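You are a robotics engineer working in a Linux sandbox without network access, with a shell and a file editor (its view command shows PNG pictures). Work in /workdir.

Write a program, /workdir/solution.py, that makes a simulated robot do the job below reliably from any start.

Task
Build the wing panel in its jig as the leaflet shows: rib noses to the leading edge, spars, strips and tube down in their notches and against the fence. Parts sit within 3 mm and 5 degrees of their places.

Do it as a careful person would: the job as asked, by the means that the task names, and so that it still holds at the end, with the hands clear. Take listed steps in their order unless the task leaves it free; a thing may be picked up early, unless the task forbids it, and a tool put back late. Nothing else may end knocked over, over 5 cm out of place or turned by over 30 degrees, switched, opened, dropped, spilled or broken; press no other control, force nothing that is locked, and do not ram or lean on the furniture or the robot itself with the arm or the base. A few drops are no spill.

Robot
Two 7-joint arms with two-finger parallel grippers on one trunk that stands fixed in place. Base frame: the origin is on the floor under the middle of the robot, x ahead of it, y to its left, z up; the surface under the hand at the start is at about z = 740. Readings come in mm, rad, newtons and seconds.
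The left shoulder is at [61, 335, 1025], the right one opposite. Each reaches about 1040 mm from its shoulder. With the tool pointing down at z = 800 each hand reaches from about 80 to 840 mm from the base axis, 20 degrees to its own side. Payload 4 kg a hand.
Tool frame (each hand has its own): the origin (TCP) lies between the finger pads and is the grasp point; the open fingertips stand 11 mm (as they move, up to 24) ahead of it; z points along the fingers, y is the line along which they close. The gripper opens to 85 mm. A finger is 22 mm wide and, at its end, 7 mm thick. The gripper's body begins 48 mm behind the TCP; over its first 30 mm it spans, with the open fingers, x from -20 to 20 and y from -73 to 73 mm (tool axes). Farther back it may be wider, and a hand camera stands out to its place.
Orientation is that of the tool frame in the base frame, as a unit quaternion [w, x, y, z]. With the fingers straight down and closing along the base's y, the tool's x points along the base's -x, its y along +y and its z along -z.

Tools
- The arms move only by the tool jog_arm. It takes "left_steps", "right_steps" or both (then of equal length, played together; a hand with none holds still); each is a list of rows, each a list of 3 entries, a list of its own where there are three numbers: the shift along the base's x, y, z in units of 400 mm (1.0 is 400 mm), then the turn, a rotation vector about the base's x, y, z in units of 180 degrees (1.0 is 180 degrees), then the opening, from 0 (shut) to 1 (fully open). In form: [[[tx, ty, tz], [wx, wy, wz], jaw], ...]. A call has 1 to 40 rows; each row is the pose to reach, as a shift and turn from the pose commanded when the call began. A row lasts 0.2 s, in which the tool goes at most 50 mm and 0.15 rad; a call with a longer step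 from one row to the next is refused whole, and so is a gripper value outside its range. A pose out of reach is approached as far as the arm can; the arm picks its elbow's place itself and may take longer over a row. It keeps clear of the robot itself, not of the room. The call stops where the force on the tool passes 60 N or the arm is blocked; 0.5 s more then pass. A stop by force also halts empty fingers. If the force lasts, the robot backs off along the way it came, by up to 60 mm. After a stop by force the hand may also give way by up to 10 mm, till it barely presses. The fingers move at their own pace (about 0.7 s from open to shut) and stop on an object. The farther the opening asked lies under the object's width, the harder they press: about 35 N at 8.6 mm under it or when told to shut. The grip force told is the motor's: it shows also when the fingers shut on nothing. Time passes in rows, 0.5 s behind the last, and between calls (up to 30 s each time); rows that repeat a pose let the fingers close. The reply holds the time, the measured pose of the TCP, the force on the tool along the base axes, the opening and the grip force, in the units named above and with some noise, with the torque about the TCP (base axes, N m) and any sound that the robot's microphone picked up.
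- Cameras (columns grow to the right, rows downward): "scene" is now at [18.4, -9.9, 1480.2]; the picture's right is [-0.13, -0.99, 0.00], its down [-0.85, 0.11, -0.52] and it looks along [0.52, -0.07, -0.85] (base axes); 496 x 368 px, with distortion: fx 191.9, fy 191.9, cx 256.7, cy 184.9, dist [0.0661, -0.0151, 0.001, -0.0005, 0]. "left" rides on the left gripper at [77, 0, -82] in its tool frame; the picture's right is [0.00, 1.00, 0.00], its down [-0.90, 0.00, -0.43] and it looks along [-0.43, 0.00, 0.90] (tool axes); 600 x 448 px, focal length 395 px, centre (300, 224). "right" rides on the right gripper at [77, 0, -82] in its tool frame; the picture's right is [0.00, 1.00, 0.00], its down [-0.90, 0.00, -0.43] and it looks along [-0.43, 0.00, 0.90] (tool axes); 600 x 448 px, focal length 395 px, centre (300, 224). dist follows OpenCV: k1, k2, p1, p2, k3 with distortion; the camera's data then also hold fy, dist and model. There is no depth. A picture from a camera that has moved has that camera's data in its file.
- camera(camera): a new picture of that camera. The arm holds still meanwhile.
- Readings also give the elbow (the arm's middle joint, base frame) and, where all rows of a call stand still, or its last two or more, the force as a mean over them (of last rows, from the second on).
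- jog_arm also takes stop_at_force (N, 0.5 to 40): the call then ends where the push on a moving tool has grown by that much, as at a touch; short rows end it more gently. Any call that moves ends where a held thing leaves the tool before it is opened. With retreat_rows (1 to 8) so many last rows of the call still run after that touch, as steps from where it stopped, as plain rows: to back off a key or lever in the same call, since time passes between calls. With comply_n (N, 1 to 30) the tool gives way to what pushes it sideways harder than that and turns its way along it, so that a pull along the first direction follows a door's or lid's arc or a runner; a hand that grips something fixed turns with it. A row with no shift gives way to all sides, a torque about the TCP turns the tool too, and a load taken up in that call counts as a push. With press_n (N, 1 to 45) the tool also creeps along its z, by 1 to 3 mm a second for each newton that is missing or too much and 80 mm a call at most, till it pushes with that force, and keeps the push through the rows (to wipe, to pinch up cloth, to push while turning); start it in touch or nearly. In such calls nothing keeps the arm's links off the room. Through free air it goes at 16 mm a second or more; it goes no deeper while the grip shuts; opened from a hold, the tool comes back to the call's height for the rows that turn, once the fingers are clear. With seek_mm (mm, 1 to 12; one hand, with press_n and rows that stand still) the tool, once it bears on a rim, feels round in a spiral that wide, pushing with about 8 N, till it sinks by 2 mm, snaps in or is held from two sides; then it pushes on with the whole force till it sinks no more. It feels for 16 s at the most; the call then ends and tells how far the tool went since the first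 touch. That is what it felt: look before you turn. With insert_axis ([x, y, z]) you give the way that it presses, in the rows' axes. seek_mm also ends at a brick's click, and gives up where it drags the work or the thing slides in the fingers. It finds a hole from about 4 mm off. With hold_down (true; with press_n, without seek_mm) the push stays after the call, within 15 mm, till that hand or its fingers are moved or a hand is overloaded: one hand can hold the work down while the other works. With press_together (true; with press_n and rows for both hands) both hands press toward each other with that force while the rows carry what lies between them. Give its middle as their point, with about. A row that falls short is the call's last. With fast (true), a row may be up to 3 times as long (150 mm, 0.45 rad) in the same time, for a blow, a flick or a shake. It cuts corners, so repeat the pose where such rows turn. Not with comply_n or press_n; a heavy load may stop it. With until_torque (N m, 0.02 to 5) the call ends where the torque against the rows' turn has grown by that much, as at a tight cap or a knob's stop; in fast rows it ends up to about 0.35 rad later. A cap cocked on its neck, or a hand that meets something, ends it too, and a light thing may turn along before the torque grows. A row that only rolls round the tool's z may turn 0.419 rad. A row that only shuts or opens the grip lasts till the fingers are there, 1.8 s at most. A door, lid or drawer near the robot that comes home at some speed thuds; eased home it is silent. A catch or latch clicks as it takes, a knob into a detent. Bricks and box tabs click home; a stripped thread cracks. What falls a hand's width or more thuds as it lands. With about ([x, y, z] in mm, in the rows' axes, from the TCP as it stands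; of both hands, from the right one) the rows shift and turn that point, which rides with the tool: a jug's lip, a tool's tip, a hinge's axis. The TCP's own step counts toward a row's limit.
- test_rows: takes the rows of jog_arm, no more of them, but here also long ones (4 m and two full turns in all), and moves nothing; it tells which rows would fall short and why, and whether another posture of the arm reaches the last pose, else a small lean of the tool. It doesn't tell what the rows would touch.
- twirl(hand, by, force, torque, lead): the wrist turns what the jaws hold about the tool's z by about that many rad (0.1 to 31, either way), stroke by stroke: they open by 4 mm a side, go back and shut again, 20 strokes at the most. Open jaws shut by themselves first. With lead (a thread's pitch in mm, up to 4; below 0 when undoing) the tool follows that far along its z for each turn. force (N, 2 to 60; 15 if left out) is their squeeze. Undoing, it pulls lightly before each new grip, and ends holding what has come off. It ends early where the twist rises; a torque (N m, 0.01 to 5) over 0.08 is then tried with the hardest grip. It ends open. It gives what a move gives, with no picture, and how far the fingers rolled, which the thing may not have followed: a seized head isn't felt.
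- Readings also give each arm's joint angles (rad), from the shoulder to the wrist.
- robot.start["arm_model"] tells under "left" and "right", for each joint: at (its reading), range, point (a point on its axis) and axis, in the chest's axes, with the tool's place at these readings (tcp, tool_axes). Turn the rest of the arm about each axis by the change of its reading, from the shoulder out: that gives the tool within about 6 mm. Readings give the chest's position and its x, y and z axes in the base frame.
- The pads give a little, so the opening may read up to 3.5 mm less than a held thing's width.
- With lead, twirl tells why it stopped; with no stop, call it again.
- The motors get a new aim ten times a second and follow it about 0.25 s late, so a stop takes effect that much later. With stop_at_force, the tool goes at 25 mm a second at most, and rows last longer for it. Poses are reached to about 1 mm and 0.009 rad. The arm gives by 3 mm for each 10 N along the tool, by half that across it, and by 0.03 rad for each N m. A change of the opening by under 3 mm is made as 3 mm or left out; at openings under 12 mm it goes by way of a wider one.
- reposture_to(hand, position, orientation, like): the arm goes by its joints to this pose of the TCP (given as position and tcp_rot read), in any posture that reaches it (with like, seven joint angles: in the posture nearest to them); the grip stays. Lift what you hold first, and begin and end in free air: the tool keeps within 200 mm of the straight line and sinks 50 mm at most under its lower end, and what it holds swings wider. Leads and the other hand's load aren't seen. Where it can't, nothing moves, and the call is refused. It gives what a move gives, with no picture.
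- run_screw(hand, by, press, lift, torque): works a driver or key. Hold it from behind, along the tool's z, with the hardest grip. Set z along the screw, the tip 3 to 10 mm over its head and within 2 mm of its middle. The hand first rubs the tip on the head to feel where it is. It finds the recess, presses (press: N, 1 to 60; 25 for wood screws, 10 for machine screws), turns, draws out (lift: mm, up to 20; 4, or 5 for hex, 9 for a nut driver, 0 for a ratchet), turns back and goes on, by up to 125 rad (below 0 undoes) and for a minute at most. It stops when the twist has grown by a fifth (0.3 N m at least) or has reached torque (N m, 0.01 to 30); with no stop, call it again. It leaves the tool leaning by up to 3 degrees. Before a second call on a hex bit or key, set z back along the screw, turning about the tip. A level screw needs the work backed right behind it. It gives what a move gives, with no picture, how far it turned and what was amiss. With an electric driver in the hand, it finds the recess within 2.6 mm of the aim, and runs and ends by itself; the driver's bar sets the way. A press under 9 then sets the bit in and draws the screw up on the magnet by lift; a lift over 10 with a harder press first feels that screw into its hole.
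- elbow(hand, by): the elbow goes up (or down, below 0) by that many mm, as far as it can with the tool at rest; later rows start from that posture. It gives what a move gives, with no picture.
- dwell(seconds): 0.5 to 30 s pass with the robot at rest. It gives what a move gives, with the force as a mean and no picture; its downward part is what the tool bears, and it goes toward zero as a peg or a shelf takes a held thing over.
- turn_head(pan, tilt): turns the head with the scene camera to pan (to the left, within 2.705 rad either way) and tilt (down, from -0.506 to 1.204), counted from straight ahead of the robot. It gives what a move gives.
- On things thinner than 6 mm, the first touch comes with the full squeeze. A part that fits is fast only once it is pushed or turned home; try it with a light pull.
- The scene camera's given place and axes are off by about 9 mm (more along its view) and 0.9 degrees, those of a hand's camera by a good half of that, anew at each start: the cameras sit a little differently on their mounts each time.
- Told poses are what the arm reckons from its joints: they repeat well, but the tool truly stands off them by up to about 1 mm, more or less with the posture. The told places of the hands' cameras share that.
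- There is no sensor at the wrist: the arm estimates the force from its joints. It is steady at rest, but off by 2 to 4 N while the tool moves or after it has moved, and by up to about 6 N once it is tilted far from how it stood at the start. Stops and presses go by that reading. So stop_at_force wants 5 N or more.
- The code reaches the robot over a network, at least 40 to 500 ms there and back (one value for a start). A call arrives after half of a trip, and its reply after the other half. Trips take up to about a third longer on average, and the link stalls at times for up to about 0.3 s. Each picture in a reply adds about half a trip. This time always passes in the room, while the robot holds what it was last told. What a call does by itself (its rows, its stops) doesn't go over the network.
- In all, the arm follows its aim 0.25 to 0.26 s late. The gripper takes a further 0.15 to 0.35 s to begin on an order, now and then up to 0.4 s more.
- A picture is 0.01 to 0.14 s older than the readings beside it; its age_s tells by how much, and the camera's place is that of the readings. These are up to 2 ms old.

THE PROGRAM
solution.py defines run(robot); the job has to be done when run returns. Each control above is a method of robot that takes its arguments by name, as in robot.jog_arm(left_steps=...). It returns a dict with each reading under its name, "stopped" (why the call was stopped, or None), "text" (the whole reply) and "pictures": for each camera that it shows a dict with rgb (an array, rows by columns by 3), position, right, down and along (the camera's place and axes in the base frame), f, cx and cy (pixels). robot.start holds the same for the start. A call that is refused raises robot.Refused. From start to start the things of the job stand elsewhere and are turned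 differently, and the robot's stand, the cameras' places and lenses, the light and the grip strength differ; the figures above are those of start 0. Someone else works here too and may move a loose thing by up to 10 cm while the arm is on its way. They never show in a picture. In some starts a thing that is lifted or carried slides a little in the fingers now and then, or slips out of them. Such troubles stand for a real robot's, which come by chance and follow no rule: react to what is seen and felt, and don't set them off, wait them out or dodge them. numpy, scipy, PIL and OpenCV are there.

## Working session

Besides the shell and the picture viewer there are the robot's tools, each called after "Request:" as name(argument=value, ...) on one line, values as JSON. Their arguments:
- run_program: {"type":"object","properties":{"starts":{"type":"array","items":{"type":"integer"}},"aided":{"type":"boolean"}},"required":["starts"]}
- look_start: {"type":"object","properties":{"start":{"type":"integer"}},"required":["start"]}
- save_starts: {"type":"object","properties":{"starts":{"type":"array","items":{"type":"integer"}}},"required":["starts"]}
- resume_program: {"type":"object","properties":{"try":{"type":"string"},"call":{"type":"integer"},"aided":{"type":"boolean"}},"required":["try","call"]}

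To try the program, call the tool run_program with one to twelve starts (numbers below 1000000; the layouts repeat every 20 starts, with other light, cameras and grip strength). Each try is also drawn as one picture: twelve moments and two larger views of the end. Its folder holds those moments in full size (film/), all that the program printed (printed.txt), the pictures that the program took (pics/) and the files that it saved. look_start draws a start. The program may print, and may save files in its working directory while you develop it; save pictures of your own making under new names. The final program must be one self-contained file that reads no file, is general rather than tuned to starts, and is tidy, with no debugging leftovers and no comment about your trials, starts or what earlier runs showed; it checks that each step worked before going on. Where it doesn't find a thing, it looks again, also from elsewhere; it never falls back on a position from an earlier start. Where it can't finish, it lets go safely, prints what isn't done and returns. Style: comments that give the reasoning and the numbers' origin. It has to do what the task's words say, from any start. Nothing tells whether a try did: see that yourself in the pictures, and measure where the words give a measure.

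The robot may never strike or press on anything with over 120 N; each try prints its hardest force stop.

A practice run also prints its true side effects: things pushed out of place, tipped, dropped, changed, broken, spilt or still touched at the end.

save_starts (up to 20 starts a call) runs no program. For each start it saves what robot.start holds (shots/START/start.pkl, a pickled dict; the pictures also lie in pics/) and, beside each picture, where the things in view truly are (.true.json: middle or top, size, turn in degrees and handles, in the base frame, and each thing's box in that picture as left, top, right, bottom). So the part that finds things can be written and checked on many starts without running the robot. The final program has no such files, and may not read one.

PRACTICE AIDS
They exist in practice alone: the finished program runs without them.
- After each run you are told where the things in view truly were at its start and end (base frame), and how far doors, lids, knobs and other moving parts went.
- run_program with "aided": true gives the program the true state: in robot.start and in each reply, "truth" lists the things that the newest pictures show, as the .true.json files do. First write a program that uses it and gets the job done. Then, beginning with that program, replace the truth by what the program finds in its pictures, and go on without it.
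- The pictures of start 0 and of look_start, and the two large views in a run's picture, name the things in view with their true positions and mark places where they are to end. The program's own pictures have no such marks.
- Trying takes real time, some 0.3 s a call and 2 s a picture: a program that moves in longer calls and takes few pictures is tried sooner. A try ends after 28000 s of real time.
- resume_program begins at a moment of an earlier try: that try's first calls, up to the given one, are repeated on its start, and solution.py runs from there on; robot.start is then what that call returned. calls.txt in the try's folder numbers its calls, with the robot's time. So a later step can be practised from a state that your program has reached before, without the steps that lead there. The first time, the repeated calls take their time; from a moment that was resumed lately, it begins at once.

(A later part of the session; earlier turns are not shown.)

```bash
cd /workdir && cat mk.sh && wc -l src/*.py dev.py && ls
```

```text
#!/bin/bash
# usage: mk.sh main.py
cat src/[a-y]_*.py "$1" > solution.py
  100 src/a_head.py
  258 src/b_view.py
  206 src/c_solid.py
   97 src/d_find.py
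  226 src/e_arm.py
   66 src/f_parts.py
  345 src/g_build.py
   78 dev.py
 1376 total
V.pkl
V2.pkl
ba0.py
d4.npy
d4b.npy
dev.py
dv.py
ev.py
lib0.py
m1.py
m2.py
m3.py
m4.py
m5.py
main_aid.py
main_collect.py
main_t.py
mk.sh
o1.py
pics
runs
shots
solution.py
src
src_old
start0
t1.py
t10.py
t11.py
t12.py
t13.py
t14.py
t15.py
t16.py
t17.py
t18.py
t19.py
t2.py
t20.py
t21.py
t22.py
t23.py
t24.py
t25.py
t26.py
t27.py
t28.py
t29.py
t3.py
t30.py
t31.py
t32.py
t33.py
t34.py
t35.py
t36.py
t37.py
t4.py
t5.py
t6.py
t7.py
t8.py
t9.py
tl.py
v
```

```bash
cd /workdir && cat src/a_head.py src/b_view.py
```

```text
"""Builds the wing panel in its jig, in the order of the leaflet."""
import cv2
import numpy as np
from scipy.ndimage import gaussian_filter1d, map_coordinates
from scipy.optimize import least_squares
from scipy.spatial.transform import Rotation

# ---------------------------------------------------------------------------------------------
# The kit (mm). All sizes were measured from close pictures of the jig and the parts.
# Jig frame: origin on the printed plan under the middle of the fifth rib, X toward the leading
# edge, Y toward the fence, Z up.
# ---------------------------------------------------------------------------------------------
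BOARD = 12.3                    # plan above the table
BOARD_BOX = (-122.0, -208.0), (110.0, 184.0)
BED = 9.7                       # floor of the comb slots, the saddles and the tip's pads
FENCE_Y, FENCE_TOP = 166.5, 39.7
GAP = 0.6                       # left between a stick and the fence, so that it comes down freely
STATIONS = 160.0 - 40.0 * np.arange(9)
COMBS = (-55.0, 47.0)
# The printed lines: one under each rib, and six along the span.
PLAN_RIBS = STATIONS + [0.07, 0.13, 0.10, 0.12, 0.10, -0.14, -0.20, -0.26, 0.07]
PLAN_SPANS = (86.8, 75.05, 31.05, 22.8, -75.3, -100.3)
# Boxes (low corner, high corner) round all that stands on the plan.
JIG_BOXES = ([((x - 5, -166, -1), (x + 5, 167, 18.7)) for x in COMBS]
             + [((-102, FENCE_Y, -1), (92, 176.5, FENCE_TOP))]
             + [((a, y - 7, -1), (b, y + 7, 15.8))
                for y in (-100, 100) for a, b in ((18.5, 35.5), (71, 92), (-105, -71))]
             + [((x - 11, -192.5, -1), (x + 11, -170.5, BED)) for x in (-48, 42)])

# ---------------------------------------------------------------------------------------------
# The robot.
# ---------------------------------------------------------------------------------------------
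TABLE_GUESS = 740.0             # from the task; the true height comes from the jig
FINGERTIP = 24.0                # ahead of the TCP with the fingers nearly shut
WRIST = 309.5                   # wrist centre behind the TCP, from the arm model
FLYING = 100.0                  # TCP above the plan: the fingertips clear the fence by 35
REACH = 718.0                   # the wrist reaches 735 from the shoulder; keep the elbow bent


class Trouble(Exception):
    """A step that did not work out."""


def turn(axis, degrees):
    return Rotation.from_euler(axis, degrees, degrees=True).as_matrix()


def wrap(degrees):
    return (degrees + 180.0) % 360.0 - 180.0


class Pose:
    """A frame: origin p and axes R (as columns). a @ b chains frames; a(points) maps points."""

    def __init__(self, p=(0, 0, 0), R=None):
        self.p = np.array(p, float)
        self.R = np.eye(3) if R is None else R

    def __matmul__(self, other):
        return Pose(self(other.p), self.R @ other.R)

    def __call__(self, points):
        return np.asarray(points, float) @ self.R.T + self.p

    @property
    def inv(self):
        return Pose(-self.p @ self.R, self.R.T)

    @property
    def yaw(self):
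        return float(np.degrees(np.arctan2(self.R[1, 0], self.R[0, 0])))

    def shifted(self, by):
        return Pose(self.p + by, self.R)

    def nudged(self, d):
        """Moved by d[:3] mm and turned by the rotation vector d[3:] (degrees), in its own axes."""
        return self @ Pose(d[:3], Rotation.from_rotvec(d[3:6], degrees=True).as_matrix())

    def gap(self, other):
        """The nudge that leads from this frame to the other."""
        rel = self.inv @ other
        return np.r_[rel.p, Rotation.from_matrix(rel.R).as_rotvec(degrees=True)]


def level(x, y, z, yaw=0.0):
    return Pose((x, y, z), turn("z", yaw))


def hand_axes(yaw, lean=0.0, roll=0.0):
    """Tool axes with the fingers down. The camera looks along the heading yaw; a positive lean
    swings the fingertips that way, and roll tilts the line along which they close."""
    return turn("z", yaw) @ turn("y", -lean) @ turn("x", roll) @ np.diag([-1.0, 1.0, -1.0])


def hand_angles(R):
    yaw, pitch, roll = Rotation.from_matrix(R @ np.diag([-1.0, 1.0, -1.0])).as_euler(
        "ZYX", degrees=True)
    return np.array([yaw, -pitch, roll])


# ---------------------------------------------------------------------------------------------
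# Pictures.
# ---------------------------------------------------------------------------------------------
def hidden(eye, points, boxes, margin=0.0):
    """Which points are covered by one of the boxes, seen from the eye."""
    ray = eye - points
    ray = np.where(np.abs(ray) < 1e-9, 1e-9, ray)
    covered = np.zeros(len(points), bool)
    for low, high in boxes:
        a = (np.subtract(low, margin) - points) / ray
        b = (np.add(high, margin) - points) / ray
        enter, leave = np.minimum(a, b).max(1), np.maximum(a, b).min(1)
        covered |= (leave > np.maximum(enter, 0)) & (enter < 1)
    return covered


def fingertip(opening):
    """How far the fingertips stand ahead of the TCP: the linkage swings them forward as they
    shut."""
    return float(np.interp(opening, (0, 17, 30, 51, 70, 85), (21.0, 21.0, 20.3, 17.4, 12.8, 7.8)))


def finger_boxes(opening):
    """Pads, the links behind them and the knuckles, in the tool frame."""
    tip, inner = fingertip(opening), opening / 2
    boxes = []
    for half, thick, back in ((11, 6.5, 0), (9, 13, 8), (19, 45, 37)):
        boxes.append(((-half, inner, -70), (half, inner + thick, tip - back)))
        boxes.append(((-half, -inner - thick, -70), (half, -inner, tip - back)))
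    return boxes


class View:
    """A picture with its camera's place in the given frame; for a hand camera also the tool's."""

    def __init__(self, picture, frame=Pose(), tool=None, opening=85.0, mount=np.zeros(6),
                 gains=None):
        self.rgb = np.asarray(picture["rgb"], np.float32)
        # Square roots even out the grain between dark and bright places.
        self.tone = np.sqrt(self.rgb / self.rgb.mean((0, 1)) + 0.05)
        u, _, v = np.linalg.svd(np.array([picture[k] for k in ("right", "down", "along")]).T)
        self.told = frame.inv @ Pose(picture["position"], u @ v)
        self.camera = self.told.nudged(mount)
        self.f = picture["f"]
        # Pixel centres lie half a pixel in from the picture's corner.
        self.centre = np.array([picture["cx"], picture["cy"]]) - 0.5
        self.dist = picture.get("dist")
        self.tool, self.opening, self.gains = tool, opening, gains

    def pixels(self, points, camera=None):
        camera = camera or self.camera
        q = (points - camera.p) @ camera.R
        xy = q[..., :2] / np.maximum(q[..., 2:], 1.0)
        if self.dist is not None:
            r2 = np.minimum((xy ** 2).sum(-1, keepdims=True), 3.0)
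            xy = xy * (1 + self.dist[0] * r2 + self.dist[1] * r2 ** 2)
        return self.f * xy + self.centre

    def sees(self, points, margin=1.0, border=4):
        """Which points lie in the picture and not behind the fingers."""
        uv = self.pixels(points)
        size = np.array(self.rgb.shape[1::-1])
        seen = ((uv > border) & (uv < size - 1 - border)).all(-1)
        if self.tool is not None:
            to_tool = self.tool.inv
            seen &= ~hidden(to_tool(self.camera.p), to_tool(points), finger_boxes(self.opening),
                            margin)
        return seen

    def sample(self, uv, image=None):
        image = self.rgb if image is None else image
        at = [uv[..., 1], uv[..., 0]]
        if image.ndim == 2:
            return map_coordinates(image, at, order=1, mode="nearest")
        return np.stack([map_coordinates(image[..., k], at, order=1, mode="nearest")
                         for k in range(image.shape[2])], -1)

    def plan(self, frame, half, cell):
        """The picture laid onto the frame's xy plane (rows along y, columns along x), and a mask
        of what it covers."""
        xs, ys = (np.arange(-int(h / cell), int(h / cell) + 1) * cell for h in half)
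        points = frame(np.stack([*np.meshgrid(xs, ys), np.zeros((len(ys), len(xs)))], -1))
        uv = self.pixels(points).astype(np.float32)
        blur = 0.4 * cell * self.f / np.linalg.norm(frame.p - self.camera.p)
        source = cv2.GaussianBlur(self.rgb, (0, 0), blur) if blur > 0.6 else self.rgb
        image = cv2.remap(source, uv[..., 0], uv[..., 1], cv2.INTER_LINEAR,
                          borderMode=cv2.BORDER_REPLICATE)
        return image, cv2.remap(self.clear(), uv[..., 0], uv[..., 1], cv2.INTER_NEAREST) > 0

    def clear(self):
        """Mask of the pixels that the fingers leave free."""
        mask = np.ones(self.rgb.shape[:2], np.uint8)
        for low, high in finger_boxes(self.opening) if self.tool is not None else ():
            ends = np.array([np.subtract(low, 3), np.add(high, 3)])
            corners = np.array([(x, y, z) for x in ends[:, 0] for y in ends[:, 1]
                                for z in ends[:, 2]])
            outline = cv2.convexHull(self.pixels(self.tool(corners)).astype(np.int32))
            cv2.fillConvexPoly(mask, outline, 0)
        return mask

    def profiles(self, points, tangents, reach, image=None, breadth=2):
        """Brightness across lines, in quarter pixels out to reach, averaged along each line."""
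        uv = self.pixels(points)
        along = self.pixels(points + 0.1 * tangents) - uv
        along /= np.linalg.norm(along, axis=1, keepdims=True) + 1e-12
        across = np.c_[-along[:, 1], along[:, 0]]
        steps = np.arange(-round(4 * reach), round(4 * reach) + 1) / 4
        line = uv[:, None] + across[:, None] * steps[None, :, None]
        values = np.mean([self.sample(line + k * along[:, None], image)
                          for k in range(-breadth, breadth + 1)], 0)
        return uv, across, values


def peaks(response):
    """Place (pixels from the middle) and height of each row's peak; none at the row's ends."""
    rows, last = np.arange(len(response)), response.shape[1] - 1
    top = response.argmax(1)
    i = np.clip(top, 1, last - 1)
    before, at, after = (response[rows, i + k] for k in (-1, 0, 1))
    shift = np.clip(0.5 * (before - after) / np.minimum(before - 2 * at + after, -1e-9), -1, 1)
    return (i + shift - last / 2) / 4, at * (top == i)


def match(layers, mask, templates, angles, cell):
    """Slides turned templates (zero-sum weights per layer) over the layers of a plan picture.
    Returns the best score at each cell and the angle that gives it."""
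    best = np.full(mask.shape, -np.inf, np.float32)
    best_angle = np.zeros(mask.shape, np.float32)
    size = np.array(templates[0].shape[::-1])
    for angle in angles:
        warp = cv2.getRotationMatrix2D(((size - 1) / 2).tolist(), -float(angle), 1)
        turned = (np.abs(warp[:, :2]) @ size).astype(int) | 1
        warp[:, 2] += (turned - size) / 2
        score = sum(cv2.filter2D(layer * mask, -1, cv2.warpAffine(template, warp, turned.tolist()),
                                 borderType=cv2.BORDER_CONSTANT)
                    for layer, template in zip(layers, templates))
        best_angle[score > best] = angle
        best = np.maximum(best, score)
    return best, best_angle


# ---------------------------------------------------------------------------------------------
# The jig.
# ---------------------------------------------------------------------------------------------
def spot_jig(view, near, half):
    """Rough pose of the jig, as blue combs and a blue fence on white paper, and its score. Its
    origin is sought within half of the point near, and level with it."""
    cell = 4.0
    frame = Pose(near).shifted((0, 0, 10))
    image, mask = view.plan(frame, half, cell)
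    blueness = (image[..., 2] - image[..., 0]) / (image[..., 2] + image[..., 0] + 10)
    blue = np.clip(blueness / 0.15, 0, 1)
    grey = image.min(2)
    white = np.clip(2.5 * grey / np.percentile(grey[mask], 98) - 1.2, 0, 1)
    x, y = np.meshgrid(np.arange(-35, 36) * cell, np.arange(-55, 56) * cell)
    paper = (np.abs(x + 6) < 108) & (np.abs(y + 12) < 188)
    bars = np.zeros(x.shape, bool)
    for low, high in JIG_BOXES:
        bars |= (x > low[0] - 1) & (x < high[0] + 1) & (y > low[1] - 1) & (y < high[1] + 1)

    def contrast(inside, outside):
        return (inside / inside.sum() - outside / outside.sum()).astype(np.float32)

    templates = [contrast(bars, ~bars), 0.5 * contrast(paper & ~bars, ~paper)]
    score, angle = match([blue, white], mask, templates, np.arange(-45, 46, 1.5), cell)
    row, col = np.unravel_index(score.argmax(), score.shape)
    p = frame(((col - mask.shape[1] // 2) * cell, (row - mask.shape[0] // 2) * cell, -10))
    return level(*p, angle[row, col]), float(score.max())


def plan_lines():
    """Points on the printed lines, their directions, and the lines' widths."""
    rows = [(x, y, 0, 1, 0, 0, 3.0 if k < 3 else 1.0)
            for k, y in enumerate(PLAN_RIBS) for x in np.arange(-72.0, 73, 3)
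            if min(abs(x - 23), abs(x - 31)) > 2]
    rows += [(x, y, 0, 0, 1, 0, 0.6) for x in PLAN_SPANS for y in np.arange(-156.0, 157, 4)
             if abs((y + 20) % 40 - 20) > 3]
    rows = np.array(rows)
    return rows[:, :3], rows[:, 3:6], rows[:, 6]


def fit_jig(view, jig, covers=(), reaches=(4, 2), doubt=(2.0, 0.3)):
    """Fits the printed lines, starting from the pose jig. covers are (pose, box) of things that
    hide some of them; doubt is how far the start may be off (mm, degrees), counted at the camera.
    Returns the pose and the share of the lines in view that were found."""
    points, tangents, widths = plan_lines()
    seen = view.sees(jig(points), 2.5) & ~hidden(jig.inv(view.camera.p), points, JIG_BOXES, 1.5)
    for pose, box in covers:
        seen &= ~hidden(pose.inv(view.camera.p), pose.inv(jig(points)), [box], 1.2)
    points, tangents, widths = points[seen], tangents[seen], widths[seen]
    if len(points) < 20:
        return jig, 0.0
    # A line is a dark ridge; its filter is as wide as the line looks.
    sigmas = np.maximum(1.2, np.round(widths * view.f / np.linalg.norm(
        jig(points) - view.camera.p, axis=1)) / 2)
    start = camera = jig.inv @ view.camera
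    weights = 0.25 / np.repeat(doubt, 3)
    pad = 14
    for reach in reaches:
        jig = view.camera @ camera.inv
        uv, across, values = view.profiles(jig(points), tangents @ jig.R.T, reach + pad,
                                           np.log(view.rgb[..., 1] + 10))
        ridge = np.zeros_like(values)
        for sigma in np.unique(sigmas):
            rows = sigmas == sigma
            ridge[rows] = gaussian_filter1d(values[rows], 4 * sigma, axis=1, order=2,
                                            truncate=6) * (4 * sigma) ** 2
        offset, strength = peaks(ridge[:, 4 * pad:-4 * pad])
        good = strength > 0.02
        if good.sum() < 15:
            return jig, 0.0
        found = uv + across * offset[:, None]

        def misfit(d, camera=camera, good=good, found=found, across=across):
            moved = camera.nudged(d)
            lines = ((view.pixels(points[good], moved) - found[good]) * across[good]).sum(1)
            return np.r_[lines, weights * start.gap(moved)]

        fit = least_squares(misfit, np.zeros(6), loss="cauchy", f_scale=max(0.25, reach / 8))
        camera = camera.nudged(fit.x)
    agree = np.zeros(len(points), bool)
    agree[good] = np.abs(fit.fun[:-6]) < 0.5
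    # Lines of one direction alone would leave the jig free to slide along them.
    ribs = tangents[:, 0] > 0
    if min(agree[ribs].sum(), agree[~ribs].sum()) < 5:
        return view.camera @ camera.inv, 0.0
    return view.camera @ camera.inv, float(agree.mean())


def calibrate(views):
    """Finds how the camera really sits on its mount from pictures of the jig taken with the hand
    turned and leant different ways: the right mount makes them all agree on one level jig.
    The views are in the frame of the jig as roughly known. Returns the mount's nudge, the jig
    in that frame and the misfit."""
    mount, jig = np.zeros(6), None
    for reaches, doubt in (((12, 8, 4, 2), (8, 1)), ((6, 3, 2), (3, 0.5))):
        seen = []
        for view in views:
            view.camera = view.told.nudged(mount)
            start = jig or spot_jig(view, (0, 0, 0), (200, 280))[0]
            found, share = fit_jig(view, start, reaches=reaches, doubt=doubt)
            if share > 0.6:
                seen.append((view.told, found.inv @ view.camera, found))
        if len(seen) < 3:
            raise Trouble("the jig's lines were not found in enough pictures")

        def misfit(x, seen=seen):
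            gaps = [(level(*x[6:]) @ on_jig).gap(told.nudged(x[:6])) for told, on_jig, _ in seen]
            # The arm repeats to about 0.3 mm and 0.05 degrees between postures.
            return np.r_[(np.array(gaps) / np.repeat((0.3, 0.05), 3)).ravel(),
                         x[:6] / np.repeat((6.0, 0.7), 3)]

        fit = least_squares(misfit, np.r_[mount, seen[0][2].p, seen[0][2].yaw], loss="soft_l1",
                            f_scale=2.0)
        mount, jig = fit.x[:6], level(*fit.x[6:])
    return mount, jig, float(np.sqrt(np.mean(fit.fun ** 2)))
```

```bash
cd /workdir && cat src/c_solid.py src/d_find.py
```

```text
# ---------------------------------------------------------------------------------------------
# The parts' shapes, and how to fit them to a picture.
# ---------------------------------------------------------------------------------------------
class Solid:
    """An outline (x, z) drawn out along y to either side; frame sets it into the part's axes."""

    def __init__(self, outline, half, frame=Pose(), step=2.0):
        a = np.array(outline, float)
        if (a[:, 0] * np.roll(a[:, 1], -1) - a[:, 1] * np.roll(a[:, 0], -1)).sum() < 0:
            a = a[::-1]
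        self.outline, self.half, self.frame = a, half, frame
        corner = np.insert(a, 1, 0.0, axis=1)
        run = np.roll(corner, -1, 0) - corner
        length = np.linalg.norm(run, axis=1)
        run /= length[:, None]
        normal = np.c_[run[:, 2], run[:, 1], -run[:, 0]]
        y = np.array([0.0, 1.0, 0.0])

        def spread(span):
            count = max(1, int(span / step))
            return (np.arange(count) + 0.5) / count * span

        # Each row: a point on an edge, the edge's direction and the two faces that meet there.
        rows = []
        for i in range(len(a)):
            if length[i] > 2.5:
                rows += [(corner[i] + t * run[i] + side * half * y, run[i], normal[i], side * y)
                         for side in (-1, 1) for t in spread(length[i])]
            if normal[i] @ normal[i - 1] < 0.9:
                rows += [(corner[i] + (t - half) * y, y, normal[i], normal[i - 1])
                         for t in spread(2 * half)]
        rows = np.array(rows)
        self.points = frame(rows[:, 0])
        self.tangents, self.faces = rows[:, 1] @ frame.R.T, rows[:, 2:] @ frame.R.T
        self.corners = frame(np.r_[corner - half * y, corner + half * y])
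        self.box = self.corners.min(0), self.corners.max(0)
        self.long = int(np.argmax(self.box[1] - self.box[0]))       # the axis it is longest along

    def hides(self, eye, points):
        """Which points (in the part's axes) lie behind this solid, seen from the eye."""
        eye, points = self.frame.inv(eye), self.frame.inv(points)
        ray = eye - points
        ray[np.abs(ray) < 1e-9] = 1e-9
        # Cut each ray to the slab between the end faces, then meet it with the outline.
        ends = (np.array([-self.half, self.half]) - points[:, 1:2]) / ray[:, 1:2]
        enter, leave = np.maximum(ends.min(1), 0)[:, None], ends.max(1)[:, None]
        start, ray = points[:, None, ::2], ray[:, None, ::2]
        side = np.roll(self.outline, -1, 0) - self.outline

        def cross(a, b):
            return a[..., 0] * b[..., 1] - a[..., 1] * b[..., 0]

        slant = cross(ray, side)
        slant[np.abs(slant) < 1e-12] = 1e-12
        t, s = cross(self.outline - start, side) / slant, cross(self.outline - start, ray) / slant
        meets = (s >= 0) & (s < 1) & (t > enter)
        return (enter < leave)[:, 0] & ((meets & (t < leave)).any(1) | (meets.sum(1) % 2 == 1))

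    def edges(self, view, pose, others=()):
        """Points on the edges that the view shows, with their directions, in the part's axes."""
        eye = pose.inv(view.camera.p)
        sight = eye - self.points
        sight /= np.linalg.norm(sight, axis=1, keepdims=True)
        seen = (self.faces @ sight[..., None] > 0).any((1, 2))
        seen &= ~self.hides(eye, self.points + 0.05 * self.faces.sum(1))
        seen &= view.sees(pose(self.points), 1.5)
        for at, solid in others:
            seen[seen] = ~solid.hides(at.inv(view.camera.p), at.inv(pose(self.points[seen])))
        return self.points[seen], self.tangents[seen]


def rib_outline(notches):
    """The airfoil, with chamfered notches (middle, width, floor) in its top and one for the
    lower spar in its flat bottom."""
    xs = np.array([-75, -55, -33, -20, -7, 5, 12, 22, 33, 42, 50, 60, 68, 75.0])
    zs = np.array([9.5, 14.8, 20.3, 23.5, 25.5, 27, 27.5, 27.5, 27, 26, 24.7, 22, 18.5, 14.5])
    top = [(x, z) for x, z in zip(xs, zs) if all(abs(x - m) > w / 2 + 1.5 for m, w, _ in notches)]
    for middle, width, floor in notches:
        for side in (-1, 1):
            x = middle + side * width / 2
            top += [(x + side, np.interp(x + side, xs, zs)),
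                    (x + side * 1e-3, np.interp(x, xs, zs) - 1), (x, floor)]
    bottom = [(75, 0), (32.3, 0), (31.3, 1), (31.3, 8.2), (22.7, 8.2), (22.7, 1), (21.7, 0), (-75, 0)]
    return sorted(top) + bottom


def stick(outline, length=330.0):
    return Solid(outline, length / 2, step=3.0)


def block(low, high):
    (x0, y0, z0), (x1, y1, z1) = low, high
    return Solid([(x0, z0), (x1, z0), (x1, z1), (x0, z1)], abs(y1 - y0) / 2,
                 Pose((0, (y0 + y1) / 2, 0)), step=50.0)


def square(side):
    return [(-side / 2, 0), (side / 2, 0), (side / 2, side), (-side / 2, side)]


NOTCHES = [(27.0, 8.6, 19.7), (55.0, 6.6, 17.3), (-38.0, 6.6, 13.3)]
SOLIDS = {
    "balsa": Solid(rib_outline(NOTCHES), 1.5),
    "ply": Solid(rib_outline(NOTCHES + [(-1.0, 8.7, 13.0)]), 1.5),
    "spar": stick(square(8)),
    "strip": stick(square(6)),
    "tube": stick(square(8), 100.0),
    "leading": stick([(-6, 0), (2, 0), (6, 4), (6, 10), (2, 14), (-6, 14)]),
    "trailing": stick([(-12.5, 0), (12.5, 0), (12.5, 9), (-12.5, 3)]),
    "tip": Solid([(87.7, 0), (76.2, 21), (42, 31.4), (-14, 32.4), (-69, 25.5), (-97.5, 12.4), (-100.5, 0)],
                 6.0, Pose((0, 15, 6), turn("x", 90))),
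}


def contrast_profiles(view, points, tangents, reach):
    """How fast the colour changes across edges, in quarter pixels out to reach."""
    uv, across, values = view.profiles(points, tangents, reach + 3, view.tone)
    slope = gaussian_filter1d(values, 3.0, axis=1, order=1) * 4
    return uv, across, np.linalg.norm(slope, axis=2)[:, 12:-12]


def fit_solid(views, solid, pose, doubt, pivot=(0, 0, 0), others=()):
    """Fits a solid's edges to the views, starting from pose. doubt is how far that may be off:
    along the part's axes (mm) and about them at the pivot (degrees); 0 holds that freedom.
    Returns the pose and how clearly its edges show there (0 to 1): those along the part, and
    those across it."""
    doubt, pivot = np.array(doubt, float), Pose(pivot)
    free = np.flatnonzero(doubt)
    start = pose

    def moved(pose, d):
        full = np.zeros(6)
        full[free] = d
        return (pose @ pivot).nudged(full) @ pivot.inv

    def observe(pose, reach):
        """Contrast across each edge, and how many pixels each freedom moves that edge."""
        out = []
        for view in views:
            points, tangents = solid.edges(view, pose, others)
            uv, across, contrast = contrast_profiles(view, pose(points), tangents @ pose.R.T, reach)
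            rates = [((view.pixels(moved(pose, 0.01 * d)(points)) - uv) * across).sum(1) * 100
                     for d in np.eye(len(free))]
            out.append((contrast, np.array(rates).T, tangents))
        return [np.concatenate(column) for column in zip(*out)]

    # First search the whole doubt for the most contrast: sideways and turning, then lengthwise,
    # then in height and pitch, then in roll.
    along, across = solid.long, 1 - solid.long
    for group in 2 * [(across, 5), (along,), (2, 3 + across), (3 + along, across)]:
        if group[0] not in free:
            continue
        which = np.flatnonzero(np.isin(free, group))
        span = doubt[free[which]]
        sway = np.abs(observe(pose, 1)[1][:, which]) * span
        if len(sway) < 12:
            return pose, np.zeros(2)
        rows = np.flatnonzero(sway.sum(1) > 0.3 * sway.sum(1).max())
        rows = rows[::max(1, len(rows) // 120)]
        reach = int(min(sway.sum(1).max(), 80)) + 3
        contrast, rates, _ = observe(pose, reach)
        gain = gaussian_filter1d(np.minimum(contrast[rows], 0.12), 2.0, axis=1)
        gain = np.pad(gain - gain.mean(1, keepdims=True), ((0, 0), (1, 1)))
        trials = np.stack(np.meshgrid(*[np.linspace(-1, 1, 2 * int(np.clip(n, 2, 60)) + 1)
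                                        for n in sway.max(0)]), -1).reshape(-1, len(which))
        at = np.rint(4 * ((trials * span) @ rates[rows][:, which].T + reach)).astype(int) + 1
        score = gain[np.arange(len(rows)), np.clip(at, 0, gain.shape[1] - 1)].mean(1)
        # Among equals the nearer one wins.
        d = np.zeros(len(free))
        d[which] = span * trials[np.argmax(score * (1 - 0.1 * (trials ** 2).mean(1)))]
        pose = moved(pose, d)
    # Then to a fraction of a pixel.
    for reach in (2.5, 1.5):
        contrast, rates, tangents = observe(pose, reach)
        if len(rates) < 12:
            return pose, np.zeros(2)
        offset, strength = peaks(contrast)
        weight = np.clip(strength / 0.05, 0, 1) * (strength > 0.015)
        drift = (start @ pivot).gap(pose @ pivot)[free]
        fit = least_squares(lambda d: np.r_[weight * (rates @ d - offset),
                                            0.4 * (drift + d) / doubt[free]],
                            np.zeros(len(free)), loss="cauchy", f_scale=0.4)
        pose = moved(pose, fit.x)
    found = np.clip(strength / 0.04, 0, 1) * np.exp(-2 * (rates @ fit.x - offset) ** 2)
    lengthwise = np.abs(tangents[:, along]) > 0.7
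    return pose, np.array([found[rows].mean() if rows.any() else 0.0
                           for rows in (lengthwise, ~lengthwise)])


def find_ends(view, solid, pose, reach=25):
    """Moves a stick along itself to where its long edges begin and end. Its short end edges alone
    are easily mistaken for those of the mat."""
    points, tangents = solid.edges(view, pose)
    lines = np.unique(points[np.abs(tangents[:, 1]) > 0.9] * (1, 0, 1), axis=0)
    if not len(lines):
        return pose
    half = round(solid.half)
    ys = np.arange(-half - reach - 10, half + reach + 11)
    points = pose((lines[:, None] + np.outer(ys, (0, 1, 0))).reshape(-1, 3))
    contrast = np.minimum(contrast_profiles(view, points, pose.R[:, 1], 1)[2].max(1), 0.06)
    contrast = np.where(view.sees(points), contrast, 0.03).reshape(len(lines), -1).mean(0)
    beyond = np.abs(ys[reach:-reach]) - half
    score = np.correlate(contrast, -np.sign(beyond) * (np.abs(beyond) <= 10))
    return pose @ Pose((0, score.argmax() - reach, 0))


# ---------------------------------------------------------------------------------------------
# Finding parts by colour and shape.
# ---------------------------------------------------------------------------------------------
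# Colours as log(red/green), log(blue/green) and log(green), each with its spread, in a light in
# which the cutting mat looks like MAT. Brass mirrors the lamps: it runs from gold to white.
MAT = np.array([0.325, 0.5, 0.447])
PALE = [((0.08, -0.21, 0.0), (0.05, 0.06, 0.22))]
COLOURS = {
    "balsa": [((0.165, -0.31, -0.5), (0.05, 0.06, 0.35))],
    "ply": [((0.31, -0.2, -1.27), (0.07, 0.15, 0.35))],
    "spar": [((0.19, -0.47, -0.17), (0.06, 0.08, 0.28))],
    "strip": [((0.0, 0.04, -0.97), (0.07, 0.09, 0.47))],
    "tube": [((0.2, -0.87, -0.3), (0.08, 0.15, 0.5)), ((0.08, -0.62, 0.1), (0.06, 0.12, 0.2)),
             ((-0.02, -0.2, 0.15), (0.06, 0.25, 0.2))],
    "leading": PALE, "trailing": PALE, "tip": PALE,
}


def white_balance(rgb, earlier):
    """The gains that make the mat, the only green thing about, look like MAT; the earlier ones
    if the picture shows too little of it."""
    rgb = rgb[::4, ::4].reshape(-1, 3)
    green = (rgb[:, 1] > 1.25 * rgb[:, 0]) & (rgb[:, 1] > 0.95 * rgb[:, 2]) & (rgb[:, 1] > 40)
    return MAT / np.percentile(rgb[green], 60, axis=0) if green.mean() > 0.05 else earlier


def likeness(view, rgb, kind):
    """How well colours from a view suit a kind of part, from 0 to 1."""
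    tones = np.moveaxis(np.log(rgb * view.gains + 0.03), -1, 0)
    best = 0.0
    for middle, spread in COLOURS[kind]:
        red, green, blue = tones
        # A channel that is burnt out may truly be as much brighter as the colour needs.
        green = np.where(rgb[..., 1] > 243, np.maximum(green, blue - middle[1]), green)
        red = np.where(rgb[..., 0] > 243, np.maximum(red, green + middle[0]), red)
        off = (np.stack([red - green, blue - green, green], -1) - middle) / spread
        best = np.maximum(best, np.exp(-0.5 * (off ** 2).sum(-1)))
    return np.minimum(1.5 * best, 1).astype(np.float32)


def colour_suits(view, kind, pose):
    """Whether what lies at this pose has that kind's colour. Shaded sides included, a part's own
    colour scores over 0.3 and any other under 0.15."""
    mask = np.zeros(view.rgb.shape[:2], np.uint8)
    outline = cv2.convexHull(np.rint(view.pixels(pose(SOLIDS[kind].corners))).astype(np.int32))
    colours = view.rgb[cv2.fillConvexPoly(mask, outline, 1) & view.clear() > 0]
    return len(colours) > 0 and likeness(view, colours, kind).mean() > 0.2


def footprint(solid, cell):
    """The solid seen from above: its face, a band along its sides and a cap beyond its ends."""
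    low, high = solid.box
    half = (np.maximum(-low, high)[:2] + 16) / cell
    xs, ys = (np.arange(-int(h), int(h) + 1) * cell for h in half)
    hull = cv2.convexHull(solid.corners[:, :2].astype(np.float32))
    depth = np.array([[cv2.pointPolygonTest(hull, (x, y), True) for x in xs] for y in ys])
    along = np.meshgrid(xs, ys)[solid.long]
    beyond = (along < low[solid.long]) | (along > high[solid.long])
    face = np.clip(depth / cell + 0.5, 0, 1)
    # Seen aslant, a tall part's side face widens it, so the band starts farther out.
    gap = 2 + 0.2 * high[2]
    sides = ~beyond & (depth < -gap) & (depth > -gap - 5)
    across = np.abs(np.meshgrid(xs, ys)[1 - solid.long] - (low + high)[1 - solid.long] / 2)
    ends = beyond & (depth < -2.5) & (depth > -12) & (across < max(cell, min(high - low) / 2))
    return [(m / m.sum()).astype(np.float32) for m in (face, sides, ends)]


def spot(view, kind, middle, half, angles, count=3, cell=2.0):
    """Rough poses of parts of a kind beside the board, as (score, pose), best first. Their origin
    lies within half of the point middle, and level with it; angles are the turns to try."""
    solid = SOLIDS[kind]
    face, sides, ends = footprint(solid, cell)
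    turns = np.radians(angles)
    size = np.array(face.shape[::-1]) * cell / 2
    margin = np.max(np.abs(np.outer(np.cos(turns), size))
                    + np.abs(np.outer(np.sin(turns), size[::-1])), 0)
    height = solid.box[1][2] * (0.6 if solid.box[1][2] > 20 else 0.9)
    image, mask = view.plan(Pose(middle).shifted((0, 0, height)), half + margin, cell)
    offsets = np.stack(np.meshgrid(*[(np.arange(n) - n // 2) * cell for n in mask.shape[::-1]],
                                   [0.0]), -1)[:, :, 0]
    points = offsets + middle
    mask &= ~((points[..., :2] > BOARD_BOX[0]) & (points[..., :2] < BOARD_BOX[1])).all(-1)
    like = likeness(view, image, kind)
    # Bare mat under the face counts against it; places out of view count for nothing. Only its
    # two free ends tell the tube from a stretch of a longer stick.
    around = -0.6 * sides - (1.0 if kind == "tube" else 0.3) * ends
    score, angle = match([like - 0.25, like], mask, [face, around], angles, cell)
    score[(np.abs(offsets[..., :2]) > half).any(-1)] = -1
    found = []
    for _ in range(count):
        best = np.unravel_index(score.argmax(), score.shape)
        pose = level(*points[best], angle[best])
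        found.append((float(score[best]), pose))
        score[(np.abs(pose.inv(points)[..., :2]) < np.maximum(size - 10, 8)).all(-1)] = -1
    return found
```

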